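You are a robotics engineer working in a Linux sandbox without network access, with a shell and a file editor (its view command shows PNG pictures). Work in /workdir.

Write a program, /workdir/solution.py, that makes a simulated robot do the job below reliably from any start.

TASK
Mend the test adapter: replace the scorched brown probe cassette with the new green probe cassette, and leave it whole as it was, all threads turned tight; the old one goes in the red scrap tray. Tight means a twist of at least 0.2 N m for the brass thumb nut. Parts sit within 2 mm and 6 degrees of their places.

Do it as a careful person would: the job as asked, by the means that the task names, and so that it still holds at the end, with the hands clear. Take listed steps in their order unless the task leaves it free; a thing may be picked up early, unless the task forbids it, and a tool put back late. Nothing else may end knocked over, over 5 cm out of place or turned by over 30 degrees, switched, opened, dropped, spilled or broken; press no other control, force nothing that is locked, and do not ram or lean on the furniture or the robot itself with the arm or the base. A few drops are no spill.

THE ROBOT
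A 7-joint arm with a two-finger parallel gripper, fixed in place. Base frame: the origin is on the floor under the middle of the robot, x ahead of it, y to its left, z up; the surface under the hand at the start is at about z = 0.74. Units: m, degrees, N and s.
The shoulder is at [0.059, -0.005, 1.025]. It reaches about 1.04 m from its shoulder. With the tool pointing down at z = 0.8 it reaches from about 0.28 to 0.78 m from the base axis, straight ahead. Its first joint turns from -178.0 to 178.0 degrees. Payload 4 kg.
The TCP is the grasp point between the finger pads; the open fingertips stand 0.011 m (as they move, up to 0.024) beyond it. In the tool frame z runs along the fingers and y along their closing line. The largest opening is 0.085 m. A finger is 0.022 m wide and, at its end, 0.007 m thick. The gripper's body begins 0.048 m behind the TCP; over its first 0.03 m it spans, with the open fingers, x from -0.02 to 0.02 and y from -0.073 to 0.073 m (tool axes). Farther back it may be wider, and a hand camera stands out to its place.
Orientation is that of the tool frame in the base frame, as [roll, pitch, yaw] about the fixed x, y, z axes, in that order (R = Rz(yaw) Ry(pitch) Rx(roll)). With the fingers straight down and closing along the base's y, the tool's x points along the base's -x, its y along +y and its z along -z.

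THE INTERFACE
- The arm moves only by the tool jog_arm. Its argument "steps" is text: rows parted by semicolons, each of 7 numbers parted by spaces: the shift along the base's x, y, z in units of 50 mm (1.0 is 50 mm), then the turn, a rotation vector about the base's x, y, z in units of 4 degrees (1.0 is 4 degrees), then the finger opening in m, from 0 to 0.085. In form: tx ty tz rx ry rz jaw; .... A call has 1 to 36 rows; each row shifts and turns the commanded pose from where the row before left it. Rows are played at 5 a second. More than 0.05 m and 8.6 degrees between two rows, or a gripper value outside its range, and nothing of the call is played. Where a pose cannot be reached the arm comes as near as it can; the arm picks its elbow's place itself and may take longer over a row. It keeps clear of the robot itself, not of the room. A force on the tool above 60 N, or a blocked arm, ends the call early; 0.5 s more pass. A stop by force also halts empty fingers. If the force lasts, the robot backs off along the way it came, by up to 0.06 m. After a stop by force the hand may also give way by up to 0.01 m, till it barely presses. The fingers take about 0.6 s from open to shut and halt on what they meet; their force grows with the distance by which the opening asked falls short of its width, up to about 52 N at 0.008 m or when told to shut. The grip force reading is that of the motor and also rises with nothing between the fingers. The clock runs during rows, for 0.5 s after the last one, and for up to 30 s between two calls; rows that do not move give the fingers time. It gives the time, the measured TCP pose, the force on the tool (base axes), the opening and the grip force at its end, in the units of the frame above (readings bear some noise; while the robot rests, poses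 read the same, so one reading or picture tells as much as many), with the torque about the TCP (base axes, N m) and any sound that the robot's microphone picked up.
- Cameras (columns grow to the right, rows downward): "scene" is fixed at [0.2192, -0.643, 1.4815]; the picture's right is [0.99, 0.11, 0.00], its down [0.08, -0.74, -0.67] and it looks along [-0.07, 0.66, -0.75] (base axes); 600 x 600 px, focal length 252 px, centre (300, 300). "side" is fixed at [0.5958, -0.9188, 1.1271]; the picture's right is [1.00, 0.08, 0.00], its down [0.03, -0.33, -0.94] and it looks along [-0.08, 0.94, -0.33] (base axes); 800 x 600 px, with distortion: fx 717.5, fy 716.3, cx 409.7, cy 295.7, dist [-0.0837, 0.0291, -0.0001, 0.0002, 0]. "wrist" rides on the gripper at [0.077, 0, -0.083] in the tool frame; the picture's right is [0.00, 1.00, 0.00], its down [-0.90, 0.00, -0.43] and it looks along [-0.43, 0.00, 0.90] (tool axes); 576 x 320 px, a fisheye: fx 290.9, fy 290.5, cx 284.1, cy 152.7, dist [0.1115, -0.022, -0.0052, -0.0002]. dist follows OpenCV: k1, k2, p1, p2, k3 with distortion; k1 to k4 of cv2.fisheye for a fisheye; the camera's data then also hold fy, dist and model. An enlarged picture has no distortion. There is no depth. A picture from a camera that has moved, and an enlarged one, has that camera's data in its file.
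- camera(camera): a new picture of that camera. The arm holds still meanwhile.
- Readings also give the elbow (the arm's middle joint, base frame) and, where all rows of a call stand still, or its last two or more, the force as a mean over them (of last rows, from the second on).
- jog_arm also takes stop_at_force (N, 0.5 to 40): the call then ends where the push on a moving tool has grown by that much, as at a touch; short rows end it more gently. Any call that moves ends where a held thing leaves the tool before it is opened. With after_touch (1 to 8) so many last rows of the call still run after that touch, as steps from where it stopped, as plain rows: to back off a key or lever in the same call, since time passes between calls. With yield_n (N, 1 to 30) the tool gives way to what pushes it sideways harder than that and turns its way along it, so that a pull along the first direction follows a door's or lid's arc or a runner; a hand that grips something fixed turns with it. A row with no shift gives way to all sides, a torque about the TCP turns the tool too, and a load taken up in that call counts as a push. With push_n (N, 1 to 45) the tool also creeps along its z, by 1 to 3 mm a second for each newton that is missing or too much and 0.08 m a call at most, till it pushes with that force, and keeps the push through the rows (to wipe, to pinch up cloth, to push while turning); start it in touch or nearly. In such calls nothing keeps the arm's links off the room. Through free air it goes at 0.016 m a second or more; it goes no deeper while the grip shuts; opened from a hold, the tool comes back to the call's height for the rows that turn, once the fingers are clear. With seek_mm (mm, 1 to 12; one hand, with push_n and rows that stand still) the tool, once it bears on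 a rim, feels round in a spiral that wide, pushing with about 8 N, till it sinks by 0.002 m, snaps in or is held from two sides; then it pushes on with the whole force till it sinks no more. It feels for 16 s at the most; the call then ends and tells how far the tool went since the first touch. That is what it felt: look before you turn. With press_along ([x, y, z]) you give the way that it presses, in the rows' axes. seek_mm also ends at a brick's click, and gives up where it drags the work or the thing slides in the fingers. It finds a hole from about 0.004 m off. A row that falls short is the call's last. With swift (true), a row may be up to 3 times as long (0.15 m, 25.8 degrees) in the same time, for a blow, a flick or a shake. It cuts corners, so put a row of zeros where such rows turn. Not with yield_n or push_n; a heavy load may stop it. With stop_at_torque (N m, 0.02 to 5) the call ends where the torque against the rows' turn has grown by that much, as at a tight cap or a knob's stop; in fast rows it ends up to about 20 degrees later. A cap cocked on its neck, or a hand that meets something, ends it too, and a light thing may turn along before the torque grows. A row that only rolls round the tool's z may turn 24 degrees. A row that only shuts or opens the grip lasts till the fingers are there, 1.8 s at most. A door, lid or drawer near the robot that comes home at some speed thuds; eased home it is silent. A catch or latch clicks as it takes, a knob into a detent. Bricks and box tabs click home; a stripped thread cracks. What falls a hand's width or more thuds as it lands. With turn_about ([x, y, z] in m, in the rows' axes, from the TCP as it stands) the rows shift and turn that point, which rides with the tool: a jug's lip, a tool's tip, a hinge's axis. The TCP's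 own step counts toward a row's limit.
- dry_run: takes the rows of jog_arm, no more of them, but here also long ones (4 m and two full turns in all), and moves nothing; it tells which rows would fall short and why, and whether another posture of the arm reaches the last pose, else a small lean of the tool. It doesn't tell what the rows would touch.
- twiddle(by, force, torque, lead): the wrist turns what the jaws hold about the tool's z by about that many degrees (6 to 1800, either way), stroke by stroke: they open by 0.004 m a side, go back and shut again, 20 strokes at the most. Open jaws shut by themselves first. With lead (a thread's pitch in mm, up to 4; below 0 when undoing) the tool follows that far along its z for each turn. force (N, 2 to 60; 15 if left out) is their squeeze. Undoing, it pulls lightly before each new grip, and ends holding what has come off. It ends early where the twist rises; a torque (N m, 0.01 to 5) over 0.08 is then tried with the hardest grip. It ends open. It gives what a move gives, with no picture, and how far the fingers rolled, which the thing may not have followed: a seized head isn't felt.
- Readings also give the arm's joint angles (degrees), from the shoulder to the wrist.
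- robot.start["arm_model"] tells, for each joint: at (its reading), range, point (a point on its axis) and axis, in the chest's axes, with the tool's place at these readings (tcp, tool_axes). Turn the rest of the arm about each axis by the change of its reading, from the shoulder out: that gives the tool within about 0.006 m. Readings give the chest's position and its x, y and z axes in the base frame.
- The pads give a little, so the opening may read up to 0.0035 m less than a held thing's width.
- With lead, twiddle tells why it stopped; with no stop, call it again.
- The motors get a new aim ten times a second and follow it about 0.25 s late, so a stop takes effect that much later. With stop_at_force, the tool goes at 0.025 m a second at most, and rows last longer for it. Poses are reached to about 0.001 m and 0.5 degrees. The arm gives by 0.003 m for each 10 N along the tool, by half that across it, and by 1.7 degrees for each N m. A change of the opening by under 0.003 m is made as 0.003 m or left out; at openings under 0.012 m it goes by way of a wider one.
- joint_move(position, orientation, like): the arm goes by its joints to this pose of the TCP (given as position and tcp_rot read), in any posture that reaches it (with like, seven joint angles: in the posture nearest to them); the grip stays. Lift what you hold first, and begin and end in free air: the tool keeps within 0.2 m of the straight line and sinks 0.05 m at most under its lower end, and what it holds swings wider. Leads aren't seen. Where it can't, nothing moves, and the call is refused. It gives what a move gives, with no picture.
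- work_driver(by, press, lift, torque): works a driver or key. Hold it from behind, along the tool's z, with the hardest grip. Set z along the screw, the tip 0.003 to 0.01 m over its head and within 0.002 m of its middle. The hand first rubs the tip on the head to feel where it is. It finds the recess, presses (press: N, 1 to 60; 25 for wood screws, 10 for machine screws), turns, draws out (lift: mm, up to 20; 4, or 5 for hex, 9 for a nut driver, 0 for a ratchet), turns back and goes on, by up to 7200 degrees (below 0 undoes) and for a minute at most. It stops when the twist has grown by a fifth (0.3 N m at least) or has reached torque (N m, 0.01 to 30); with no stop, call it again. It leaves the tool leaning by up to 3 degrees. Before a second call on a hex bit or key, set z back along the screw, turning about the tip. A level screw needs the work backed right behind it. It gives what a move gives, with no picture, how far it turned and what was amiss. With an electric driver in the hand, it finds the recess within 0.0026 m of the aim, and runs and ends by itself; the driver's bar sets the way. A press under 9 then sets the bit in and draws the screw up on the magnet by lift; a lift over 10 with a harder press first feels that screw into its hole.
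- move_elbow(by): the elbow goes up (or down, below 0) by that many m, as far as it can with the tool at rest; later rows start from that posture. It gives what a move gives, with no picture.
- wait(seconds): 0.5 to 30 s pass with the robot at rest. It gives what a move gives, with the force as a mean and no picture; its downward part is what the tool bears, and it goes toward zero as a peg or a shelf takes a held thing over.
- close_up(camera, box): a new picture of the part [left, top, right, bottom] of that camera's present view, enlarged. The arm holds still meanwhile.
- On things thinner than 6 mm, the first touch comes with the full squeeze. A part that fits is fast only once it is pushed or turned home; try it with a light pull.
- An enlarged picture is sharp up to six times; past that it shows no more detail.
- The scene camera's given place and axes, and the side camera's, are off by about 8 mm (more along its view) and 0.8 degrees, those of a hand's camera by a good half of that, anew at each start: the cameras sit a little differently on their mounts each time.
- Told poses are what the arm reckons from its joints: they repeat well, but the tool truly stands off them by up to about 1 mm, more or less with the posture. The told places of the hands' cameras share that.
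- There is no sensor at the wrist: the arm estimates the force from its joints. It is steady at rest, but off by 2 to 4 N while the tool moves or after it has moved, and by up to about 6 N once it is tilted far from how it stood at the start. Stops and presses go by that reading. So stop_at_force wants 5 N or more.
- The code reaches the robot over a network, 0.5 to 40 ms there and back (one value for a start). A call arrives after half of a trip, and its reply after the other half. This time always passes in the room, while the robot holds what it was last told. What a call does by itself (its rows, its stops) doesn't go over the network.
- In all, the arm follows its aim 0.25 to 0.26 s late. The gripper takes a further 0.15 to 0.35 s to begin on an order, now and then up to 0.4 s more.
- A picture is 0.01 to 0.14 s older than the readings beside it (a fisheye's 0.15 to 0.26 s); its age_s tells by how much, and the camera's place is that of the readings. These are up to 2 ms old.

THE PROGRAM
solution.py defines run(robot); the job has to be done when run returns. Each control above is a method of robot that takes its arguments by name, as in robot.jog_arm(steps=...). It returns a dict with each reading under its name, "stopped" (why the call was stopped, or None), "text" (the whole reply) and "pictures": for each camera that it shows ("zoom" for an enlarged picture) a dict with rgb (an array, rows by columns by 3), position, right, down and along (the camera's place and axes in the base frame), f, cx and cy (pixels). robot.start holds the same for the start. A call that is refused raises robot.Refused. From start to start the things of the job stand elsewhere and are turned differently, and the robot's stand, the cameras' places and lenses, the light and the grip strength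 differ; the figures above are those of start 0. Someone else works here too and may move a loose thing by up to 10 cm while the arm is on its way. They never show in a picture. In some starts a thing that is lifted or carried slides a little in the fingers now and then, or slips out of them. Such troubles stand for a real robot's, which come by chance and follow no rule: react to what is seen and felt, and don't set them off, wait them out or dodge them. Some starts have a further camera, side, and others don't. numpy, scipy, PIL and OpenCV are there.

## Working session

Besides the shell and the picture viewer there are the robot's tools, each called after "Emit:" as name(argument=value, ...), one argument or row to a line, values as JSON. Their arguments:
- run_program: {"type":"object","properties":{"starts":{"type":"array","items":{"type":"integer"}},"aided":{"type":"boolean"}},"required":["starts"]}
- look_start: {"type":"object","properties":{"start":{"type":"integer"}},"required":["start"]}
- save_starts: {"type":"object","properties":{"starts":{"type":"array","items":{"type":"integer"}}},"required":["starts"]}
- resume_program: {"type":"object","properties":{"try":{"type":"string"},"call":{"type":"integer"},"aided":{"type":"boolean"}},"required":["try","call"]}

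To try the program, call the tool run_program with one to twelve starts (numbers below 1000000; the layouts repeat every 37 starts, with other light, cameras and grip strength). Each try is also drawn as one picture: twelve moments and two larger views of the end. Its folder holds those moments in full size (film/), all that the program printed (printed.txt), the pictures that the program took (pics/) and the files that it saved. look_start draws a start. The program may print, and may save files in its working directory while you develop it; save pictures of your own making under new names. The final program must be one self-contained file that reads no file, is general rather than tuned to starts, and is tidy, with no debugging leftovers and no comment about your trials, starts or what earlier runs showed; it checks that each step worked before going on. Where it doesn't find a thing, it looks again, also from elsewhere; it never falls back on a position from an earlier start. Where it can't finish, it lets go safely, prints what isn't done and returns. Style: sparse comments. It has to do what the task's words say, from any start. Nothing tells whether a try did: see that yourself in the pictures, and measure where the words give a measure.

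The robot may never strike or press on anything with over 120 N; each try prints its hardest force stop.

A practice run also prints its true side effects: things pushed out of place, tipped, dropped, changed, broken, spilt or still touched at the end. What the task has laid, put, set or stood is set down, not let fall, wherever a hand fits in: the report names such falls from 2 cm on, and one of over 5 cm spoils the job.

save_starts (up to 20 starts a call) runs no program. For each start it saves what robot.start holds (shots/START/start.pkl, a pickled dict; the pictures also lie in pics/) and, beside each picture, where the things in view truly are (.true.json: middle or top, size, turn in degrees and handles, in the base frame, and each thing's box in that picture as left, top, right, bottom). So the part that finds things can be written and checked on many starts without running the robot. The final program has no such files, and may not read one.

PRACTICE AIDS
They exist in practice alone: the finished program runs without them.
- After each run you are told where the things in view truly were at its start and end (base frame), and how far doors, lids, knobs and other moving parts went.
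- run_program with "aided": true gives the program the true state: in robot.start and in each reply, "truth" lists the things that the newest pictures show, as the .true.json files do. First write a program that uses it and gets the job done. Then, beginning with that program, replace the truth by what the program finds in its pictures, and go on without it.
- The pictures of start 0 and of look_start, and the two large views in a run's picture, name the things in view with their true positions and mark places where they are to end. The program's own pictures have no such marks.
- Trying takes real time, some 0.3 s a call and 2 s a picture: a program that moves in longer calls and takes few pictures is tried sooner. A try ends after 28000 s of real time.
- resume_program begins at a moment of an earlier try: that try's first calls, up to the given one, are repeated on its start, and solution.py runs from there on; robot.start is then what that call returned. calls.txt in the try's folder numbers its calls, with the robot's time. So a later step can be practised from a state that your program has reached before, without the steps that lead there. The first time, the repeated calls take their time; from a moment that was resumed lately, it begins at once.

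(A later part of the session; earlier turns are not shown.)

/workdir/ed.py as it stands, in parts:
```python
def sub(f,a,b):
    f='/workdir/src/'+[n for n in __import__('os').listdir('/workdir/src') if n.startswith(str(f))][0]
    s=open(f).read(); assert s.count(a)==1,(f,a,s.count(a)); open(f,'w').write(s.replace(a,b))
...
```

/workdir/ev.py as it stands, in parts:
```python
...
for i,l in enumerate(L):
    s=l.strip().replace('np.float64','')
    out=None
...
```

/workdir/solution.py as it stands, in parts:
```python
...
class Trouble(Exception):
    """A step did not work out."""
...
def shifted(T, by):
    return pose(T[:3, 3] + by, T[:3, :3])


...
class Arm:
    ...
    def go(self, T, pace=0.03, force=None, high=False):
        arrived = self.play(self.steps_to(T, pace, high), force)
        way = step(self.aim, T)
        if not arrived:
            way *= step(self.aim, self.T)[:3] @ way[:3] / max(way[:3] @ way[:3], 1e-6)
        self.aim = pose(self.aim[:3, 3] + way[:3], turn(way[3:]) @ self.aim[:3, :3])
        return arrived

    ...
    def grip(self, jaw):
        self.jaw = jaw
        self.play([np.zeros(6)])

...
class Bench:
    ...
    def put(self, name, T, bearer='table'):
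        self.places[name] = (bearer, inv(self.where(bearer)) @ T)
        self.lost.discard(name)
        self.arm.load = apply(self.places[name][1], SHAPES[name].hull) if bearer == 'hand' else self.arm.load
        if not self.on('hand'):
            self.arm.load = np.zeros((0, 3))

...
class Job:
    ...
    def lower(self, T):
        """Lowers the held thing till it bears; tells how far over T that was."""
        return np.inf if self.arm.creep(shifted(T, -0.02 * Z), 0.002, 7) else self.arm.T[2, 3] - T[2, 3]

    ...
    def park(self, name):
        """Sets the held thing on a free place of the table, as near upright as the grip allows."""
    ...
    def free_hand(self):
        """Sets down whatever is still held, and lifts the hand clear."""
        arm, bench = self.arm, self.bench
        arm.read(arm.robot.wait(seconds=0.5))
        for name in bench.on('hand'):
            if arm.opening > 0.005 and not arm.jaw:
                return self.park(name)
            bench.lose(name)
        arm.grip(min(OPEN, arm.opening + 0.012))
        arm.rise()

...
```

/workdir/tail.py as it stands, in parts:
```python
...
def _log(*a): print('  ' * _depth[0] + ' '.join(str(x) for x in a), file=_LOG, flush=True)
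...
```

```bash
cd /workdir && sed -n 366,430p runs/034_start20005/log.txt | sed -e 's/np.float64//g' -e 's/^ *//' | cut -c1-250
```

```text
> take old
> approach old
< choose . . = [<0.4072 0.3202 0.8014 y96.3 t-0.0> 0.07 [<0.0000 0.0000 0.0120 y180.0 t-0.0> 0.048 0.006 0.01]] (0.9s)
. jog_arm 12 t 744.2 [0.4075, 0.3204, 0.8588] [-179.9, -0.1, 96.3] F [1.1, -0.2, -0.3] w 0.0704 J3 -23.6 J7 38.4  
. close_up v36
fit [v36] grey n 5 score 0.98 <0.4073 0.3207 0.7400 y96.3 t0.0> d [0.0, 0.5, -0.0] (0.1s)
fit [v36] brown n 1 score 0.99 <0.4073 0.3207 0.7738 y96.3 t0.0> d [0.0, -0.0, -0.2] (0.0s)
. jog_arm 3 t 745.5 [0.4077, 0.3213, 0.859] [-179.9, -0.1, 96.2] F [0.7, -0.5, 0.0] w 0.0704 J3 -23.6 J7 38.3  
. jog_arm 9 8 t 747.9 [0.4081, 0.3211, 0.8254] [-179.9, -0.1, 96.2] F [0.3, -0.2, 0.6] w 0.0704 J3 -22.2 J7 37.0  
. jog_arm 7 8 t 749.8 [0.4081, 0.3216, 0.8004] [-179.9, -0.1, 96.2] F [0.4, 0.2, 1.1] w 0.0704 J3 -21.1 J7 36.0  
. jog_arm 3 t 750.9 [0.4073, 0.3202, 0.8014] [-179.9, -0.1, 96.2] F [0.1, 0.8, 0.3] w 0.0704 J3 -21.1 J7 36.0  
> shut_on old
. close_up v37
fit [v37] brown n 1 score 0.98 <0.4072 0.3207 0.7740 y96.3 t0.0> d [-0.1, -0.0, 0.2] (0.1s)
. jog_arm 3 t 752.7 [0.4068, 0.3204, 0.8014] [-179.7, -0.1, 96.2] F [1.2, 0.0, 0.4] w 0.048 J3 -21.3 J7 36.2  
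> lift old <0.4072 0.3207 0.7740 y96.3 t0.0>
. jog_arm 12 8 t 754.7 [0.4078, 0.3206, 0.8251] [-179.8, -0.1, 96.2] F [-0.2, 0.5, -1.1] w 0.0372 J3 -22.4 J7 37.0 stopped in row 9: the held thing left the tool 
! lift Trouble('stopped in row 9: the held thing left the tool; the commanded pose is now the measured one')
! take Trouble('stopped in row 9: the held thing left the tool; the commanded pose is now the measured one')
! scrap Trouble('stopped in row 9: the held thing left the tool; the commanded pose is now the measured one')
> free_hand
. wait 0.5 t 755.7 [0.4069, 0.3208, 0.8253] [-179.6, -0.1, 96.2] F [-2.8, -0.8, -0.6] w 0.022 J3 -22.4 J7 37.1  
TRUTH old [([0.406, 0.321, 0.79], -83.0, 0)]
> park old
< choose . . = [<0.3598 0.5198 0.7674 y60.0 t-0.3> <0.3599 0.5200 0.7400 y60.0 t0.0>] (4.1s)
. jog_arm 8 12 t 759.7 [0.4075, 0.3206, 0.8508] [-179.7, -0.1, 96.2] F [0.7, -0.1, -2.6] w 0.022 J3 -23.5 J7 38.1  
TRUTH old [([0.407, 0.321, 0.815], -83.0, 0)]
. jog_arm 5 12 t 761.2 [0.4075, 0.3206, 0.8626] [-179.7, -0.1, 96.2] F [0.2, -0.3, -2.4] w 0.022 J3 -23.9 J7 38.5  
TRUTH old [([0.407, 0.321, 0.827], -83.0, 0)]
. jog_arm 10 t 763.8 [0.3593, 0.5198, 0.8624] [-179.7, -0.1, 60.2] F [0.4, 0.1, -0.9] w 0.022 J3 -12.8 J7 -6.2  
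TRUTH adapter [([0.405, 0.353, 0.778], -87.0, 0)]
TRUTH old [([0.347, 0.501, 0.844], 52.0, 93)]
. camera v38
TRUTH old [([0.347, 0.502, 0.844], 52.0, 93)]
fit [v38] brown n 105 score -0.25 <0.3554 0.5132 0.8397 y60.3 t25.1> d [-3.9, -6.9, 4.7] (3.9s)
! feel Trouble('the brown cassette does not show in the fingers')
! park Trouble('the brown cassette does not show in the fingers')
! free_hand Trouble('the brown cassette does not show in the fingers')
> free_hand
. wait 0.5 t 767.1 [0.3595, 0.5197, 0.8626] [-179.7, -0.1, 60.2] F [0.4, 0.0, -0.9] w 0.022 J3 -12.8 J7 -6.2  
TRUTH old [([0.347, 0.501, 0.844], 52.0, 93)]
> park old
< choose . . = [<0.3500 0.5198 0.7674 y90.8 t-0.3> <0.3499 0.5200 0.7400 y90.9 t0.0>] (4.0s)
. jog_arm 6 t 770.5 [0.3501, 0.5197, 0.8628] [-179.6, -0.3, 90.8] F [0.6, 0.2, -1.9] w 0.022 J3 -20.1 J7 19.7  
TRUTH old [([0.349, 0.499, 0.844], 80.0, 93)]
. camera v39
fit [v39] brown n 105 score -0.25 <0.3501 0.5121 0.8401 y91.0 t24.8> d [0.1, -7.9, 4.7] (3.6s)
! feel Trouble('the brown cassette does not show in the fingers')
! park Trouble('the brown cassette does not show in the fingers')
! free_hand Trouble('the brown cassette does not show in the fingers')
> let_go
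. jog_arm 36 8 t 778.0 [0.3501, 0.5198, 0.804] [-179.7, -0.2, 90.7] F [-0.2, 0.1, 1.7] w 0.022 J3 -19.0 J7 18.7 stopped in row 23: TOUCH 
TRUTH old [([0.349, 0.499, 0.785], 82.0, 93)]
. jog_arm 24 8 t 779.3 [0.3499, 0.5203, 0.8039] [-179.9, 0.0, 90.6] F [0.5, -0.2, 0.9] w 0.022 J3 -18.7 J7 18.3 stopped in row 4: TOUCH 
TRUTH old [([0.349, 0.499, 0.785], 88.0, 93)]
. jog_arm 3 t 780.8 [0.3496, 0.5194, 0.8039] [-179.9, 0.0, 90.6] F [0.1, -0.1, 0.3] w 0.0341 J3 -18.7 J7 18.3  
TRUTH old [([0.349, 0.497, 0.785], 89.0, 90)]
. jog_arm 8 12 t 782.9 [0.3498, 0.5198, 0.8286] [-179.9, 0.0, 90.6] F [0.2, -0.3, -2.2] w 0.0341 J3 -19.2 J7 18.8  
. jog_arm 9 12 t 785.2 [0.35, 0.5202, 0.8597] [-179.9, 0.0, 90.6] F [0.9, 0.3, -0.6] w 0.0341 J3 -19.7 J7 19.3  
> search old
< choose . = [<0.3496 0.5196 0.9600 y10.9 t0.0>] (0.1s)
. jog_arm 12 t 788.2 [0.3485, 0.5203, 0.961] [-179.9, -0.2, 11.1] F [-0.9, 0.4, 0.5] w 0.0851 J3 -1.6 J7 -50.5  
. jog_arm 3 t 789.3 [0.3494, 0.5192, 0.9602] [-179.9, -0.2, 11.1] F [-0.8, -1.7, 0.2] w 0.0851 J3 -1.6 J7 -50.3  
. camera v40
< choose . = [<0.3496 0.5196 0.9600 y110.9 t0.0>] (0.1s)
```

```bash
cd /workdir && cat src/1_head.py src/2_shapes.py
```

```text
"""Replace the probe cassette of the test adapter.

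The parts are found by their colours and measured by fitting their shapes to the edges in the wrist camera's
pictures. A pose is a 4 x 4 matrix in the base frame; a thing's origin is the middle of its underside.
"""
from collections import Counter, namedtuple
from contextlib import suppress
from functools import cached_property, partial
from itertools import product

import cv2
import numpy as np
from scipy import ndimage
from scipy.spatial.transform import Rotation

TABLE = 0.74
X, Y, Z = np.eye(3)

# Heights over the adapter's foot, and the studs' distance from its middle.
DECK, FRAME_SEAT, NUT_SEAT, STUD_TIP, STUD_X = 0.034, 0.054, 0.064, 0.075, 0.066
STUDS = np.array([STUD_X * X, -STUD_X * X])
THREAD, PITCH, TIGHT = 0.006, 0.001, 0.36


class Trouble(Exception):
    """A step did not work out."""


class NoWay(Trouble):
    """No pose of the hand serves."""


# ---------------------------------------------------------------- poses

def turn(vector):
    return cv2.Rodrigues(np.radians(np.asarray(vector, float)))[0]


def rotvec(R):
    return Rotation.from_matrix(R).as_rotvec(degrees=True)


def pose(p=(0, 0, 0), R=None):
    T = np.eye(4)
    T[:3, 3] = p
    if R is not None:
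        T[:3, :3] = R
    return T


def apply(T, points):
    return np.asarray(points) @ T[:3, :3].T + T[:3, 3]


def shifted(T, by):
    return pose(T[:3, 3] + by, T[:3, :3])


def at_height(T, z):
    return pose(at(T[:3, 3], z), T[:3, :3])


def nudged(T, d):
    return T @ pose(d[:3], turn(d[3:6]))


def swung(T, vector, about):
    R = turn(vector)
    return pose(about + R @ (T[:3, 3] - about), R @ T[:3, :3])


def inv(T):
    return np.linalg.inv(T)


def unit(v):
    return v / (np.linalg.norm(v, axis=-1, keepdims=True) + 1e-12)


def wrap(angle, period=360):
    return (angle + period / 2) % period - period / 2


def heading(angle):
    return turn(angle * Z) @ X


def between(a, b):
    return np.degrees(np.arccos(np.clip(a @ b, -1, 1)))


def yaw_of(T):
    return np.degrees(np.arctan2(T[1, 0], T[0, 0]))


def tilt_of(T):
    return between(T[:3, 2], Z)


def flat(p, yaw):
    return pose(p, turn(yaw * Z))


def at(p, z):
    return np.array([p[0], p[1], z])


def apart(A, B):
    return np.linalg.norm(A[:3, 3] - B[:3, 3])


def aside(A, B):
    return np.linalg.norm(A[:2, 3] - B[:2, 3])


def backed(T, by=0.025):
    return T @ pose(-by * Z)


def step(A, B):
    """The shift and the turn that lead from A to B."""
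    return np.r_[B[:3, 3] - A[:3, 3], rotvec(B[:3, :3] @ A[:3, :3].T)]


def axes(y, z):
    """The rotation with this y axis, and its z axis as near to z as that allows."""
    x = unit(np.cross(y, z))
    return np.c_[x, y, np.cross(x, y)]


# ---------------------------------------------------------------- shapes

# The pads close along the y axis of `site`. Their tips come along its z, `bite` past it and nowhere past `limit`.
Grip = namedtuple('Grip', 'site width bite limit')


class Shape:
    """Solids that hide and obstruct, edges to fit, spots that show the colour, and marks that look plain or busy.

    An edge point holds its place, tangent, outward direction, rounding, and whether it shows off the outline too.
    The spare grips are for a thing that lies where its usual ones find no room.
    """

    def __init__(self, colour=None, size=None):
        self.colour, self.size, self.solids, self.grips, self.spare_grips = colour, size, [], [], []
        self.stable_tilts = np.array([0, 90, 180])
        self.edges, self.spots, self.marks = np.zeros((0, 11)), np.zeros((0, 3)), np.zeros((0, 4))

    @property
    def middle(self):
        return self.size[2] / 2 * Z

    def plate_grips(self, waist, bite, offsets):
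        """Grips across the width, and across the thickness at the rim."""
        length, width, thickness = self.size
        across = [Grip(pose((x, 0, waist), axes(Y, -Z)), width, bite, waist - 0.002) for x in offsets]
        rim = [(x * X + k * (width / 2 - 0.005) * Y, -k * Y) for x in offsets for k in (-1, 1)]
        rim += [(k * (length / 2 - 0.005) * X, -k * X) for k in (-1, 1)]
        self.grips, self.spare_grips = across[:1], across[1:]
        self.spare_grips += [Grip(pose(p + self.middle, axes(Z, inward)), thickness, 0.004, 0.006) for p, inward in rim]

    def edge(self, points, tangents, outward, radius, crease):
        rows = np.zeros((len(points), 11))
        rows[:, :3], rows[:, 3:6], rows[:, 6:9], rows[:, 9:] = points, tangents, outward, (radius, crease)
        self.edges = np.r_[self.edges, rows]

    def line(self, a, b, outward=0, radius=0.0, step=0.002, crease=False):
        a, b = np.array(a), np.array(b)
        n = max(2, round(np.linalg.norm(b - a) / step))
        self.edge(a + np.outer((np.arange(n) + 0.5) / n, b - a), unit(b - a), outward, radius, crease)

    def ring(self, x, z, radius, n, facing=0):
        out = np.array([heading(360 * i / n) for i in range(n)])
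        self.edge((x, 0, z) + radius * out, np.cross(Z, out), unit(out + facing * Z) * abs(facing), 0, False)

    def block(self, lo, hi, fillet=0.0):
        lo, hi = np.minimum(lo, hi), np.maximum(lo, hi)
        self.solids.append((False, (lo + hi) / 2, (hi - lo) / 2, 0.0003 + 0.35 * fillet))

    def outline(self, lo, hi, fillet=0.0, step=0.003):
        middle, half = np.add(lo, hi) / 2, np.subtract(hi, lo) / 2 - fillet
        for (a, b, c), s, t in product(((X, Y, Z), (Y, Z, X), (Z, X, Y)), (-1, 1), (-1, 1)):
            side = s * b + t * c
            self.line(middle + half * (side - a), middle + half * (side + a), unit(side), fillet, step, fillet < 0.002)

    def post(self, x, z0, z1, radius, flanks=True):
        self.solids.append((True, np.array([x, 0, (z0 + z1) / 2]), np.array([radius, radius, (z1 - z0) / 2]), 0.0003))
        for a, b in ((z0, z1), (z1, z0)) if flanks else ():
            self.line((x, 0, a), (x, 0, b), radius=radius)

    def paint(self, xs, ys, zs):
        self.spots = np.r_[self.spots, list(product(xs, ys, zs))]

    def add(self, other, offset):
        self.solids += [(is_round, middle + offset, half, slack) for is_round, middle, half, slack in other.solids]
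        self.edges = np.r_[self.edges, other.edges + np.r_[offset, np.zeros(8)]]

    @cached_property
    def hull(self):
        corners = np.array(list(product((-1, 1), repeat=3)))
        rims = np.array([heading(a) + k * Z for a in range(0, 360, 30) for k in (-1, 1)])
        return np.vstack([middle + half * (rims if is_round else corners) for is_round, middle, half, _ in self.solids]
                         + [self.edges[::2, :3]])

    def lowest(self, T):
        return apply(T, self.hull)[:, 2].min()

    def resting(self, R, p, level):
        """The pose turned by R with its middle over p and its lowest point on the level."""
        T = pose(at(p, 0) - R @ self.middle, R)
        return shifted(T, (level - self.lowest(T)) * Z)

    def hides(self, T, eye, points):
        local = inv(T)
        start = apply(local, eye)
        ray = apply(local, points) - start + 1e-12
        hidden = np.zeros(len(points), bool)
        for is_round, middle, half, slack in self.solids:
            o, h = start - middle, half - slack
            ends = np.array([(-h - o) / ray, (h - o) / ray])
            enter, leave = ends.min(0).max(1), ends.max(0).min(1)
            if is_round:
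                a, b = (ray[:, :2] ** 2).sum(1), ray[:, :2] @ o[:2]
                root = np.sqrt(np.maximum(b * b - a * (o[:2] @ o[:2] - h[0] ** 2), 0))
                enter, leave = np.maximum(enter, (-b - root) / a), np.minimum(leave, (-b + root) / a)
            hidden |= (enter < leave) & (enter < 1) & (leave > 0)
        return hidden

    def distance(self, T, points):
        local = apply(inv(T), points)
        nearest = np.full(len(local), np.inf)
        for is_round, middle, half, _ in self.solids:
            out = np.abs(local - middle) - half
            if is_round:
                out = np.c_[np.hypot(*(local - middle).T[:2]) - half[0], out[:, 2]]
            nearest = np.minimum(nearest, np.linalg.norm(np.maximum(out, 0), axis=1) + np.minimum(out.max(1), 0))
        return nearest

    def gap(self, T, other, other_T):
        return min(self.distance(T, apply(other_T, other.hull)).min(),
                   other.distance(other_T, apply(T, self.hull)).min())


def frame_shape():
    s = Shape('blue', (0.164, 0.054, 0.010))
    s.plate_grips(0.005, 0.003, (0, 0.03, -0.03, 0.06, -0.06))
    s.outline((-0.082, -0.027, 0), (0.082, 0.027, 0.010))
    s.outline((-0.034, -0.014, 0), (0.034, 0.014, 0.010))
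    for k in (-1, 1):
        s.block((-0.082, k * 0.014, 0), (0.082, k * 0.027, 0.010))
        s.block((k * 0.034, -0.027, 0), (k * 0.082, 0.027, 0.010))
        s.ring(k * STUD_X, 0.010, 0.0033, 12)
        s.spare_grips.append(Grip(pose((0, k * 0.0205, 0.005), axes(Y, -Z)), 0.013, 0.003, 0.003))
    s.paint(np.linspace(-0.076, 0.076, 14), (-0.021, 0.021), (0.010,))
    s.paint((-0.045, 0.045), (-0.008, 0, 0.008), (0.010,))
    return s


def cassette_shape(colour):
    s = Shape(colour, (0.090, 0.048, 0.020))
    s.plate_grips(0.012, 0.006, (0, 0.025, -0.025))
    s.block((-0.045, -0.024, 0), (0.045, 0.024, 0.020), 0.0013)
    s.outline((-0.045, -0.024, 0), (0.045, 0.024, 0.020), 0.0013, 0.0025)
    s.block((-0.029, -0.011, 0.019), (0.029, 0.011, 0.031))
    s.paint(np.linspace(-0.040, 0.040, 9), (-0.020, 0.020), (0.020,))
    s.paint((-0.040, 0.040), (-0.01, 0, 0.01), (0.020,))
    s.marks = np.array([(x, y, z, z > 0) for x in np.linspace(-0.025, 0.025, 11) for y in (-0.008, 0, 0.008)
                        for z in (0, 0.031)])
    return s


def nut_shape():
    s = Shape('brass', (0.025, 0.025, 0.016))
    s.grips = [Grip(pose(0.011 * Z, axes(heading(a), -Z)), 0.025, 0.008, 0.009) for a in range(0, 180, 15)]
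    s.spare_grips = [Grip(pose(s.middle, axes(Z, k * X)), 0.016, 0.006, 0.009) for k in (-1, 1)]
    s.spare_grips += [Grip(grip.site @ pose(x * X), 0.025, 0.003, 0.009) for grip in s.grips for x in (0.006, -0.006)]
    s.stable_tilts = np.array([0, 46, 90, 180])
    face, head, collar, bore = 0.0119, 0.0125, 0.0065, 0.0031
    s.post(0, 0.007, 0.015, head)
    s.post(0, 0.006, 0.016, face, False)
    s.post(0, 0, 0.006, collar)
    for z, radius, n in ((0.016, face, 36), (0.006, face, 36), (0.016, bore, 24), (0, bore, 24), (0, collar, 24)):
        s.ring(0, z, radius, n)
    s.paint((-0.006, 0, 0.006), (-0.006, 0.006), (0.006, 0.016))
    s.paint((-0.005, 0.005), (0,), (0,))
    s.spots = np.r_[s.spots, [at(head * heading(a), 0.011) for a in range(0, 360, 20)]]
    s.marks = np.array([(*r * heading(a)[:2], 0.016, False) for r in (0.006, 0.0075, 0.009) for a in range(0, 360, 20)])
    return s


def adapter_shape():
    s = Shape('grey', (0.200, 0.120, DECK))
    s.block((-0.1, -0.06, 0), (0.1, 0.06, DECK), 0.003)
    s.outline((-0.1, -0.06, 0), (0.1, 0.06, DECK), 0.003, 0.005)
    for i in (-1, 1):
        s.post(i * STUD_X, DECK, FRAME_SEAT, 0.008)
        s.ring(i * STUD_X, FRAME_SEAT, 0.008, 16)
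        s.post(i * STUD_X, FRAME_SEAT, STUD_TIP, 0.003, False)
    x0, x1, x2, y0, y1, y2, high, chamfer = 0.0333, 0.0453, 0.0503, 0.0123, 0.0243, 0.0293, DECK + 0.008, 0.002
    for i, j in product((-1, 1), repeat=2):
        m = np.array([i, j, 1])
        for z, inset in ((high - chamfer, 0), (high, chamfer)):
            s.block(m * (x0, y1 + inset, DECK), m * (x2, y2, z))
            s.block(m * (x1 + inset, y0, DECK), m * (x2, y2, z))
        for z, up, inset in ((DECK, -Z, 0), (high, Z, chamfer)):
            s.line(m * (x0, y2, z), m * (x2, y2, z), unit(j * Y + up))
            s.line(m * (x2, y0, z), m * (x2, y1, z), unit(i * X + up))
            s.line(m * (x0, y1 + inset, z), m * (x0, y2, z), unit(-i * X + up))
            s.line(m * (x1 + inset, y0, z), m * (x2, y0, z), unit(-j * Y + up))
        s.line(m * (x0, y1, DECK), m * (x1 - 0.003, y1, DECK), unit(-j * Y - Z))
        s.line(m * (x1, y0, DECK), m * (x1, y1 - 0.003, DECK), unit(-i * X - Z))
    s.paint(np.linspace(-0.09, 0.09, 10), (-0.052, -0.04, 0.04, 0.052), (DECK,))
    return s


def tray_shape():
    hx, hy, h, fillet = 0.075, 0.055, 0.030, 0.002
    s = Shape('red', (2 * hx, 2 * hy, h))
    s.block((-hx, -hy, 0), (hx, hy, 0.004), fillet)
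    for k in (-1, 1):
        s.block((-hx, k * (hy - 0.004), 0), (hx, k * hy, h), fillet)
        s.block((k * (hx - 0.004), -hy, 0), (k * hx, hy, h), fillet)
    s.outline((-hx, -hy, 0), (hx, hy, h), fillet, 0.004)
    s.paint(np.linspace(-0.06, 0.06, 7), np.linspace(-0.04, 0.04, 5), (0.004,))
    return s


def fingertip(opening):
    """How far the fingertips stand beyond the TCP; they swing on links."""
    return 0.0105 + np.sqrt(0.05715 ** 2 - (opening / 2 - 0.0049) ** 2) - 0.043


def hand_shape(opening, margin=0.0, whole=True):
    s, y, tip, m = Shape(), opening / 2, fingertip(opening), margin
    for k in (-1, 1):
        s.block((-0.011 - m, k * (y - m), tip - 0.040), (0.011 + m, k * (y + 0.007 + m), tip + m))
        s.block((-0.011 - m, k * y, tip - 0.045), (0.011 + m, k * (y + 0.014 + m), tip - 0.012))
        s.block((-0.019 - m, k * (y + 0.001), tip - 0.070), (0.019 + m, k * (y + 0.031 + m), tip - 0.038))
    s.block((-0.020, -y - 0.031, -0.100), (0.020, y + 0.031, -0.050))
    s.block((-0.038, -0.045, -0.200), (0.038, 0.045, -0.065))
    if whole:
        s.block((0.058, -0.02, -0.190), (0.100, 0.02, -0.080))
        s.block((-0.066, -0.02, -0.135), (-0.030, 0.02, -0.088))
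        s.post(0, -0.350, -0.150, 0.048, False)
    return s


HAND_HULL = np.r_[hand_shape(0.0).hull, hand_shape(0.085).hull]
NUTS = ('nut1', 'nut2')
SHAPES = {'adapter': adapter_shape(), 'frame': frame_shape(), 'old': cassette_shape('brown'),
          'new': cassette_shape('green'), 'nut1': nut_shape(), 'nut2': nut_shape(), 'tray': tray_shape()}
SEATS = {'old': pose(DECK * Z), 'new': pose(DECK * Z), 'frame': pose(FRAME_SEAT * Z),
         'nut1': pose((STUD_X, 0, NUT_SEAT)), 'nut2': pose((-STUD_X, 0, NUT_SEAT))}
LABELS = {'adapter': 'test adapter', 'frame': 'clamping frame', 'old': 'brown cassette', 'new': 'green cassette',
          'nut1': 'thumb nut', 'nut2': 'thumb nut', 'tray': 'scrap tray'}

# The ways in which a thing may lie, as turns from upright.
UPRIGHT = [0 * X]
ASKEW = [k * a for k in (8, -8, 18, -18, 30, -30) for a in (X, Y)] + [k * X for k in (42, -42, 55, -55, 70, -70, 90)]
TOPPLED = [k * X for k in (180, -90, 160, -160, 130, -130)] + [k * Y for k in (165, -165, 45, -45, 90, -90)]
TUMBLED = [180 * X, *(k * heading(a) for k in (90, 47, 20, 68, 113, 135, 160) for a in range(0, 360, 15))]
TILTS = {'frame': UPRIGHT + ASKEW, **dict.fromkeys(('old', 'new'), UPRIGHT + TOPPLED + ASKEW),
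         **dict.fromkeys(NUTS, UPRIGHT + TUMBLED)}


def assembly_shape(parts):
    """The adapter with these parts in their seats."""
    s = Shape('grey', SHAPES['adapter'].size)
    s.add(SHAPES['adapter'], np.zeros(3))
    s.spots = SHAPES['adapter'].spots
    for name in parts:
        s.add(SHAPES[name], SEATS[name][:3, 3])
    return s
```

```bash
cd /workdir && cat src/3_view.py; cat stress5.py; cat stress.py
```

```text
# ---------------------------------------------------------------- pictures

# Hue from, hue to, least saturation, most saturation, least brightness.
GLARE = (-60, 300, 0, 0.2, 0.96)
COLOURS = {'table': [(166, 201, 0.16, 1, 0.15)], 'blue': [(204, 240, 0.3, 1, 0.12)], 'green': [(95, 162, 0.2, 1, 0.12)],
           'brown': [(13, 38, 0.25, 1, 0.1)], 'red': [(-20, 13, 0.25, 1, 0.2)], 'grey': [(-60, 300, 0, 0.33, 0.25)],
           'brass': [(38, 80, 0.12, 1, 0.25), (25, 80, 0.12, 1, 0.85), (38, 105, 0.5, 1, 0.1), GLARE], 'glare': [GLARE]}
TEAL = np.array([0.61, 1, 1.06])


def tint_of(rgb):
    """A picture's colour cast, going by the table's teal."""
    ratios = (rgb + 1) / (rgb[..., 1:2] + 1) / TEAL
    table = (np.abs(np.log(ratios)) < 0.25).all(2) & (rgb[..., 1] > 60)
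    return np.median(ratios[table], axis=0) if table.mean() > 0.03 else np.ones(3)


class View:
    """A picture with its camera; mount corrects the camera's told place, and tint its colours."""

    def __init__(self, picture, mount=np.zeros(6), hand=None, tint=None):
        self.picture, self.mount, self.hand = picture, mount, hand
        u, _, vt = np.linalg.svd(np.array([picture[k] for k in ('right', 'down', 'along')], float).T)
        self.told = pose(picture['position'], u @ vt)
        self.focal = np.array([picture['f'], picture.get('fy', picture['f'])])
        self.centre = np.array([picture['cx'], picture['cy']])
        self.size = np.array(picture['rgb'].shape[1::-1])
        self.rgb = cv2.GaussianBlur(np.asarray(picture['rgb'], np.float32), (0, 0), 0.7)
        self.tint = tint_of(self.rgb) if tint is None else tint
        balanced, clipped = np.float32(self.rgb / self.tint / 255), self.rgb > 250
        self.hsv = cv2.cvtColor(np.where(clipped, balanced.max(2, keepdims=True), balanced), cv2.COLOR_RGB2HSV)
        self.masks = {}

    @property
    def camera(self):
        return nudged(self.told, self.mount)

    @property
    def eye(self):
        return self.camera[:3, 3]

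    def spread(self, angle):
        """A ray's distance from the picture's centre, in focal lengths."""
        k = self.picture.get('dist')
        if self.picture.get('model') == 'fisheye':
            return angle * (1 + sum(c * angle ** (2 * i + 2) for i, c in enumerate(k[:4])))
        r = np.tan(angle)
        return r if k is None else r * (1 + k[0] * r ** 2 + k[1] * r ** 4)

    def project(self, points):
        q = apply(inv(self.camera), np.atleast_2d(points))
        angle = np.minimum(np.arctan2(np.hypot(q[:, 0], q[:, 1]), q[:, 2]), 1.35)
        return unit(q[:, :2]) * self.spread(angle)[:, None] * self.focal + self.centre

    def mask(self, colour):
        if colour not in self.masks:
            h, s, v = wrap(self.hsv[..., 0] - 120) + 120, self.hsv[..., 1], self.hsv[..., 2]
            self.masks[colour] = np.any([(h >= h0) & (h <= h1) & (s >= s0) & (s <= s1) & (v >= v0)
                                         for h0, h1, s0, s1, v0 in COLOURS[colour]], axis=0)
        return self.masks[colour]

    def region(self, shape, T):
        outline = cv2.convexHull(np.int32(self.project(apply(T, shape.hull))))
        inside = cv2.fillConvexPoly(np.zeros(self.size[::-1], np.uint8), outline, 1)
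        return ndimage.binary_dilation(inside, iterations=3)

    @cached_property
    def busy(self):
        change = np.hypot(*np.gradient(cv2.GaussianBlur(self.rgb, (0, 0), 1), axis=(0, 1))).max(2)
        return ndimage.maximum_filter(change / (ndimage.uniform_filter(self.rgb.max(2), 11) + 40) > 0.02, 3)

    def sees(self, points, things=()):
        uv = self.project(points)
        seen = ((uv > 3) & (uv < self.size - 4)).all(1)
        for shape, T in [*things, *([self.hand] if self.hand else [])]:
            seen[seen] = ~shape.hides(T, self.eye, points[seen])
        return seen

    def pixels(self, points):
        return tuple(np.clip(np.round(self.project(points)).astype(int), 0, self.size - 1).T[::-1])

    def shows(self, colour, points):
        return self.mask(colour)[self.pixels(points)]


class Edges:
    """The visible edges of a shape, with the picture's contrast across each of them."""
    STEP = 0.5

    def __init__(self, view, shape, T, others, span):
        p, t, out, radius, crease = np.split(shape.edges, [3, 6, 9, 10], axis=1)
        ray = unit(p - apply(inv(T), view.eye))
        across = np.cross(t, ray)
        side = unit(across)
        facing = (side * out).sum(1, keepdims=True)
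        rim = (np.abs(facing) > 0.707) | ~out.any(1, keepdims=True)
        p = p + radius * np.where(rim, np.where(facing < 0, -side, side), out)
        keep = (rim | (crease > 0))[:, 0] & (np.linalg.norm(across, axis=1) > 0.25)
        keep[keep] = view.sees(apply(T, p[keep]), [(shape, T), *others])
        self.view, self.points, self.count = view, p[keep], int(keep.sum())
        self.lengthwise = np.abs(t[keep, 0]) > 0.7
        if not self.count:
            return
        self.uv = view.project(apply(T, self.points))
        along = unit(view.project(apply(T, self.points + 1e-4 * t[keep])) - self.uv)
        self.normal = along[:, ::-1] * [1, -1]
        self.offsets = np.arange(-span - 1, span + 1.01, self.STEP)
        grid = self.uv[:, None] + self.offsets[:, None] * self.normal[:, None]
        profile = sum(cv2.remap(view.rgb, (grid + k * along[:, None]).astype(np.float32), None, cv2.INTER_LINEAR,
                                borderMode=cv2.BORDER_REPLICATE) for k in (-1.5, 0, 1.5)) / 3
        change = ndimage.gaussian_filter1d(profile, 1.3, axis=1, order=1) / self.STEP
        change /= ndimage.uniform_filter1d(profile, 21, axis=1) + 40
        self.contrast = np.linalg.norm(change - 0.6 * change.mean(2, keepdims=True), axis=2)

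    def displacement(self, T):
        return ((self.view.project(apply(T, self.points)) - self.uv) * self.normal).sum(1)

    def peaks(self):
        c = self.contrast
        crest = (c[:, 1:-1] >= c[:, :-2]) & (c[:, 1:-1] > c[:, 2:])
        crest &= c[:, 1:-1] > 0.25 * ndimage.maximum_filter1d(c, 13, axis=1)[:, 1:-1]
        return np.pad(crest * np.clip((c[:, 1:-1] - 0.012) / 0.04, 0, 1), ((0, 0), (1, 1)))

    def match(self, span):
        """The offset of the picture's edge from each modelled one, and its weight."""
        peaks, rows = self.peaks(), np.arange(self.count)
        merit = peaks * np.sqrt(self.contrast) * np.exp(-0.5 * (self.offsets / (0.6 * span)) ** 2)
        i = np.clip(merit.argmax(1), 1, len(self.offsets) - 2)
        a, b, c = (self.contrast[rows, i + k] for k in (-1, 0, 1))
        fine = np.clip(0.5 * (a - c) / np.minimum(a - 2 * b + c, -1e-9), -1, 1)
        return self.offsets[i] + fine * self.STEP, peaks[rows, i]


STEPS = np.array([1e-4] * 3 + [0.05] * 3)

# How far a pose is expected to stray along and about its own axes.
FREE = np.array([0.01, 0.01, 0.01, 10, 10, 10])
LEVEL = np.array([0.005, 0.005, 1e-5, 0.001, 0.001, 3])
STILL = np.array([0.0005, 0.0005, 0.0005, 1, 1, 1])
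AXIAL = np.array([0.0004, 0.0004, 0.003, 0.1, 0.1, 0.1])


def solve(residual, steps, slack, sofar, weight, scale):
    """One robust least-squares step."""
    r0 = residual(np.zeros(len(steps)))
    J = np.array([(residual(d) - r0) / d.sum() for d in np.diag(steps)]).T
    x = np.zeros(len(steps))
    for k in (2, 1.5, 1, 1):
        w = 0.5 * weight / (1 + ((r0 + J @ x) / (k * scale)) ** 2) ** 2
        x = np.linalg.solve(J.T @ (J * w[:, None]) + np.diag(slack ** -2.0), -J.T @ (w * r0) - sofar / slack ** 2)
    return x


def slide(view, shape, T, others, reach):
    """The level shift and turn that lays most modelled edges on edges of the picture."""
    per_m = view.focal[0] / np.linalg.norm(T[:3, 3] - view.eye)
    e = Edges(view, shape, T, others, min(80, int(2 * reach * per_m) + 3))
    if e.count < 10:
        return T

    def moved(d):
        return shifted(swung(T, np.degrees(2 * d[2] / shape.size[0]) * Z, T[:3, 3]), (d[0], d[1], 0))

    grain = max(reach / 9, 1 / per_m)
    near = ndimage.gaussian_filter1d(e.peaks(), 1.2 * grain * per_m, axis=1)
    J = np.array([e.displacement(moved(d)) / 1e-4 for d in 1e-4 * np.eye(3)])
    shifts = np.arange(-round(reach / grain), round(reach / grain) + 1) * grain
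    turns = shifts[np.abs(shifts) <= min(0.7 * reach, 0.1 * abs(shape.size[0] - shape.size[1]) + 1e-9)]
    trials = np.array(np.meshgrid(shifts, shifts, turns)).reshape(3, -1).T
    index = np.clip(np.round((trials @ J - e.offsets[0]) / e.STEP).astype(int), 0, len(e.offsets) - 1)
    merit = near[np.arange(e.count), index].sum(1) * (1 - 0.03 * np.linalg.norm(trials, axis=1) / reach)
    return moved(trials[merit.argmax()])


def fit(view, shape, T, others, slack, spans=(6, 4, 3, 2)):
    """Refines a pose on the picture's edges."""
    sofar = np.zeros(6)
    for span in spans:
        e = Edges(view, shape, T, others, span)
        if not e.count:
            break
        offset, weight = e.match(span)
        d = solve(lambda d: e.displacement(nudged(T, d)) - offset, STEPS, slack, sofar, weight, 0.4 * span)
        T, sofar = nudged(T, d), sofar + d
    return T


def agreement(view, shape, T, others):
    """How well the picture bears the pose out, up to 1: the share of edges found, less any lack of colour."""
    e = Edges(view, shape, T, others, 2)
    if e.count < max(15, 0.1 * len(shape.edges)):
        return 0.0
    offset, weight = e.match(2)
    spots = apply(T, shape.spots)
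    spots = spots[view.sees(spots, [(shape, T), *others])]
    colour = (view.shows(shape.colour, spots) | view.shows('glare', spots)).mean() if len(spots) else 0.5
    found = (np.abs(offset) < 1.3) & (weight > 0.2)
    groups = [g for g in (found[e.lengthwise], found[~e.lengthwise]) if len(g)]
    return np.average([g.mean() for g in groups], weights=[min(len(g), 20) for g in groups]) - max(0, 0.5 - colour)


def overlap(view, shape, T, others):
    """How well the shape's outline takes in its colour and leaves out the ground, up to 1."""
    middle, radius = apply(T, shape.middle), 0.65 * np.linalg.norm(shape.size)
    ray = unit(middle - view.eye)
    points = middle + grid((0, 0), radius, radius / 16, 0).reshape(-1, 3) @ axes(unit(np.cross(X, ray)), ray).T
    points = points[view.sees(points - 0.25 * shape.size[1] * ray, others)]
    inside, own = shape.hides(T, view.eye, 2 * points - view.eye), view.shows(shape.colour, points)
    grounds = ['table', 'grey', 'blue'] + ['red'] * (shape.colour != 'brown')
    ground = np.any([view.shows(colour, points) for colour in grounds], axis=0) & ~own
    return (inside & own).sum() / max((inside & ground).sum() + own.sum(), 1)


def likeness(view, shape, T, others):
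    """A stricter agreement, to tell the ways apart in which a thing may lie."""
    marks = apply(T, shape.marks[:, :3])
    seen = view.sees(marks, [(shape, T), *others])
    wrong = (view.busy[view.pixels(marks[seen])] != shape.marks[seen, 3]).sum() / max(seen.sum(), 10)
    wrong *= min(1, 2 * abs(unit(T[:3, 3] - view.eye) @ T[:3, 2])) ** 2
    support = min([shape.lowest(T) - TABLE] + [max(0, shape.gap(T, *other)) for other in others])
    looks = agreement(view, shape, T, others) + overlap(view, shape, T, others) - 0.5 * wrong
    unstable = np.clip(np.abs(shape.stable_tilts - tilt_of(T)).min() / 10 - 0.5, 0, 1)
    return looks / 2 - 20 * max(0, abs(support) - 0.0015) - 0.04 * unstable


def merge(views, poses, depth):
    """The pose that those of the views agree on; depth is the weight of what a view tells along its sight line."""
    rays = [unit(T[:3, 3] - view.eye) for view, T in zip(views, poses)]
    weights = [np.eye(3) - (1 - depth) * np.outer(ray, ray) for ray in rays]
    place = np.linalg.solve(sum(weights), sum(W @ T[:3, 3] for W, T in zip(weights, poses)))
    return pose(place, Rotation.from_matrix([T[:3, :3] for T in poses]).mean().as_matrix())


def best_fit(views, shape, guesses, others, slack, reach=0.0, enough=0.85, judge=agreement):
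    """The best agreement that one of the guesses comes to, and its pose. In a near tie the earlier guess wins."""
    best = (-1.0, None)
    for T in guesses:
        if reach:
            T = merge(views, [slide(view, shape, T, others, reach) for view in views], 0.01)
        poses = [fit(view, shape, T, others, slack) for view in views]
        score = np.mean([judge(view, shape, S, others) for view, S in zip(views, poses)])
        score -= 50 * max(0, apart(poses[0], poses[-1]) - 0.004)
        score -= 0.01 * max(0, between(poses[0][:3, 2], poses[-1][:3, 2]) - 8)
        if score > best[0] + 0.02:
            best = (score, merge(views, poses, 0.1))
        if score >= enough:
            break
    return best


COMPASS = np.array([heading(a)[:2] for a in range(0, 360, 15)]).T


def extent_of(view, shape, middle):
    """How far the patch of the shape's colour round a point reaches each way in the picture, thin lines aside."""
    per_m = view.focal[0] / np.linalg.norm(middle - view.eye)
    radius, line = per_m * (0.5 * np.linalg.norm(shape.size) + 0.004), 2 * round(per_m * 0.0022) + 1
    mask = ndimage.binary_opening(view.mask(shape.colour), cv2.getStructuringElement(cv2.MORPH_ELLIPSE, (line, line)))
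    labels, count = ndimage.label(mask)
    v, u = np.nonzero(mask)
    uv, label = np.c_[u, v], labels[v, u]
    near = np.bincount(label, np.linalg.norm(uv - view.project(middle), axis=1) < radius, count + 1)
    uv = uv[(near > np.maximum(0.1 * near.max(), 0.6 * np.bincount(label, None, count + 1)))[label]]
    return (uv @ COMPASS).max(0) if len(uv) else None


def cover(views, extents, shape, T, others, slack):
    """Moves a pose till the shape's outline has these extents."""
    rim = shape.edges[:, :3] + shape.edges[:, 9:10] * shape.edges[:, 6:9]
    for scale in (80, 40, 20, 10, 6, 4, 4) if shape.size[0] > 0.05 else (20, 8, 4):
        seen = [rim[view.sees(apply(T, rim), others * (scale < 20))] for view in views]
        if min(map(len, seen)) == 0:
            break

        def residual(d):
            return np.ravel([(view.project(apply(nudged(T, d), points)) @ COMPASS).max(0) - extent
                             for view, points, extent in zip(views, seen, extents)])

        T = nudged(T, solve(residual, STEPS, slack, np.zeros(6), 0.1, scale))
    return T


def find_pose(views, name, rough, others):
    """How a loose part lies, whichever way up, and how well the views bear that out."""
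    shape = SHAPES[name]
    extents = [extent_of(view, shape, apply(rough, shape.middle)) for view in views]
    if any(extent is None for extent in extents):
        return 0, rough
    rounded = name in NUTS
    guesses = [cover(views, extents, shape, swung(rough, rough[:3, :3] @ tilt, apply(rough, shape.middle)), others,
                     FREE * (3, 3, 3, *[0.03 if rounded else 0.7] * 3)) for tilt in TILTS[name]]
    guesses[2:] = sorted(guesses[2:], key=lambda T: -sum(overlap(view, shape, T, others) for view in views))[:30]
    lying = merge(views, [slide(view, shape, at_height(rough, TABLE), others, 0.012) for view in views], 0.01)
    return best_fit(views, shape, [*guesses, lying], others, FREE * (0.25 if rounded else 1), 0, 0.93, likeness)


def grid(middle, extent, cell, z):
    ticks = np.arange(-round(extent / cell), round(extent / cell) + 1) * cell
    x, y = np.meshgrid(middle[0] + ticks, middle[1] + ticks, indexing='ij')
    return np.dstack([x, y, np.full(x.shape, z)])


def patches(views, shape, middle, extent, levels):
    """Level poses at which the views show a patch of the shape's colour and outline, the clearest first."""
    cell, margin, stencils, found = 0.003, max(0.012, shape.size[1] / 3), {}, []
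    below = grid((0, 0), np.hypot(*shape.size[:2]) / 2 + margin, cell, -0.001)
    for yaw in range(0, 180, 6 if shape.size[0] > shape.size[1] else 180):
        inside = shape.hides(flat((0, 0, 0), yaw), 10 * Z, below.reshape(-1, 3)).reshape(below.shape[:2])
        ring = (cell * ndimage.distance_transform_edt(~inside) <= margin) & ~inside
        stencils[yaw] = np.float32(inside / inside.sum() - ring / ring.sum())
    for level in levels:
        plane = grid(middle, extent, cell, level + shape.size[2] / 2)
        points = plane.reshape(-1, 3)
        seen = np.array([view.sees(points) for view in views])
        shown = seen & [view.shows(shape.colour, points) for view in views]
        share = np.float32(shown.sum(0) / np.maximum(seen.sum(0), 1)).reshape(plane.shape[:2])
        scores = np.array([cv2.filter2D(share, -1, s, borderType=cv2.BORDER_CONSTANT) for s in stencils.values()])
        best = scores.max(0)
        for i, j in np.argwhere((best > 0.25) & (best == ndimage.maximum_filter(best, 9))):
            found.append((best[i, j], flat(at(plane[i, j], level), list(stencils)[scores[:, i, j].argmax()])))
    distinct = []
    for _, T in sorted(found, key=lambda f: -f[0]):
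        if all(aside(T, other) > shape.size[0] for other in distinct):
            distinct.append(T)
    return distinct


def find_mount(views, shape, seeming, T):
    """The wrist camera's mount and the shape's pose on the table that explain all the views.

    A turn of the camera about the tool's z is hard to tell from a turn of the shape, so it gets little slack.
    """
    tool_axes = views[0].told[:3, :3].T @ views[0].hand[1][:3, :3]
    slack = np.r_[LEVEL * (4, 4, 1, 1, 1, 4), 0.008, 0.008, 0.008, 0.8, 0.8, 0.04]
    sofar = np.zeros(12)
    for scales in ((100, 30, 10, 3), (1.5,), (0.8,), (0.8,)):
        sets = [Edges(view, shape, S, [], 3) for view, S in zip(views, seeming)]
        offset, weight = np.concatenate([e.match(3) for e in sets], axis=1)

        def residual(d):
            for view in views:
                view.mount = ((sofar + d)[6:].reshape(2, 3) @ tool_axes.T).ravel()
            return np.concatenate([e.displacement(nudged(T, d)) for e in sets]) - offset

        for scale in scales:
            d = solve(residual, np.r_[STEPS, STEPS], slack, sofar, weight, scale)
            T, sofar = nudged(T, d), sofar + d
        residual(np.zeros(12))
        seeming = [fit(view, shape, T, [], FREE, (4, 3)) for view in views]
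    return views[0].mount, T


# ======== development: leave things at awkward places ========
_take = Job.take
_rng = [None]
_dropped = Counter()
def _take2(self, name):
    _take(self, name)
    arm, bench = self.arm, self.bench
    if _rng[0] is None: _rng[0] = np.random.default_rng([5, int(abs(arm.T[0, 3]) * 1e4)])
    rng = _rng[0]
    key = (name, self.seated('new'))
    if _dropped[key] or arm.T[2, 2] > -0.97: return
    A = bench.where('adapter')
    if name == 'nut1':
        # on the deck, then nudged under the frame
        for side in rng.permutation([-1, 1]):
            p = apply(A, (rng.choice([-1, 1]) * rng.uniform(0.068, 0.08), side * 0.045, DECK))
            opts = [self.tool_for(name, flat(p, yaw_of(bench.where(name)) + a)) for a in range(0, 360, 5)]
            opts = [T for T in opts if abs(T[:3, 1] @ A[:3, 0]) > 0.995 and abs(arm.polar(T)[3]) < 140 and arm.reaches(arm.aloft(T)) and arm.reaches(T)]
            if opts: break
        else: return
        T = opts[0]
        arm.travel(T); arm.descend(shifted(T, 0.002 * Z))
        arm.creep(shifted(arm.aim, -side * rng.uniform(0.006, 0.009) * A[:3, 1]), 0.002)
    elif name in ('old', 'new') or name == 'nut2' and not self.seated('new'):
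        # by the near edge of the table
        inland = ndimage.distance_transform_edt(bench.low & bench.top)
        ok = (np.abs(inland - (3 if name == 'nut2' else 5)) < 0.6) & ~bench.footprints(0.075) & bench.bare & (bench.radii > 0.25) & (bench.radii < 0.55) & (ndimage.distance_transform_edt(bench.top) < 6.5)
        cand = bench.cells[ok]
        if not len(cand): return
        cand = cand[np.argsort(arm.bearing(cand)[0])][:25]
        p = cand[rng.integers(len(cand))]
        T = shifted(arm.posed(*arm.bearing(p), 0, rng.uniform(-60, 60)), (arm.T[2, 3] - bench.where(name)[2, 3] + TABLE + 0.003) * Z)
        if not arm.reaches(T): return
        arm.travel(T); arm.descend(T)
    else: return
    _dropped[key] += 1
    _log('DROP', name, _f(T))
    arm.grip(self.grip.width + 0.012)
    bench.lose(name)
    raise Trouble('left on purpose')
Job.take = _take2
_wrap(Job, 'draw_out')
TRIES = 8


# ======== development: let things fall on purpose ========
_take = Job.take
_rng = [None]
_dropped = Counter()
def _take2(self, name):
    _take(self, name)
    arm, bench = self.arm, self.bench
    if _rng[0] is None: _rng[0] = np.random.default_rng([_SEED, int(abs(arm.T[0, 3]) * 1e4)])
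    rng = _rng[0]
    key = (name, self.seated('new'))
    if _dropped[key] or rng.random() > _P: return
    _dropped[key] += 1
    for _ in range(200):
        about = bench.where('adapter')[:3, 3] if rng.random() < 0.6 else bench.where('tray')[:3, 3] if rng.random() < 0.3 else arm.T[:3, 3]
        p = about + rng.uniform(-0.13, 0.13, 3)
        r, az = arm.bearing(p)
        c = arm.polar(arm.aim)
        lean = rng.uniform(-1, 1, 2) * rng.choice([0, 0, 15, 35])
        T = arm.aloft(arm.posed(r, az, TABLE, np.clip(c[3] + rng.uniform(-60, 60), -130, 130), *lean))
        if arm.reaches(T) and ndimage.distance_transform_edt(bench.top)[bench.cell(p)] > 13: break
    else: return
    arm.travel(T)
    _log('DROP', name, _f(T), _f(lean))
    arm.jaw = OPEN
    arm.go(shifted(arm.aim, 0.015 * heading(rng.uniform(0, 360))), 0.006)
    bench.lose(name)
    raise Trouble('let fall on purpose')
Job.take = _take2
TRIES = 12
```

```bash
cd /workdir && cp -r src tmp/src_v7 && cat ed.py && python3 - <<'E'
from ed import *
sub(6, '''            if arm.opening > 0.005 and not arm.jaw:
                return self.park(name)
''', '''            if arm.opening > 0.005 and not arm.jaw:
                if abs(arm.opening - self.grip.width) > 0.004:  # Caught anew as it slipped, it hangs lower.
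                    arm.load = np.r_[arm.load, arm.load + 0.035 * Z]
                return self.park(name)
''')
E
cat > stress6.py <<'E'


# ======== development: catch a cassette by its top ========
_lift = Job.lift
_dropped = Counter()
def _lift2(self, name, P):
    arm, bench = self.arm, self.bench
    if name not in ('old', 'new') or _dropped[name]: return _lift(self, name, P)
    _dropped[name] += 1
    bench.put(name, P, 'hand')
    arm.grip(0.06)
    arm.go(shifted(arm.aim, 0.022 * Z), 0.004)
    arm.grip(0)
    _log('DROP', name, arm.opening)
    raise Trouble('caught by its top on purpose')
Job.lift = _lift2
E
cat src/*.py tail.py stress6.py > solution.py; python3 -m pyflakes solution.py
```

```text
def sub(f,a,b):
    f='/workdir/src/'+[n for n in __import__('os').listdir('/workdir/src') if n.startswith(str(f))][0]
    s=open(f).read(); assert s.count(a)==1,(f,a,s.count(a)); open(f,'w').write(s.replace(a,b))
def span(f,a,z,b):
    """replace from the start of a up to (not including) z"""
    f='/workdir/src/'+[n for n in __import__('os').listdir('/workdir/src') if n.startswith(str(f))][0]
    s=open(f).read(); assert s.count(a)==1,(f,a,s.count(a)); i=s.index(a); j=s.index(z,i) if z else len(s); open(f,'w').write(s[:i]+b+s[j:])
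python3.13: No module named pyflakes
```

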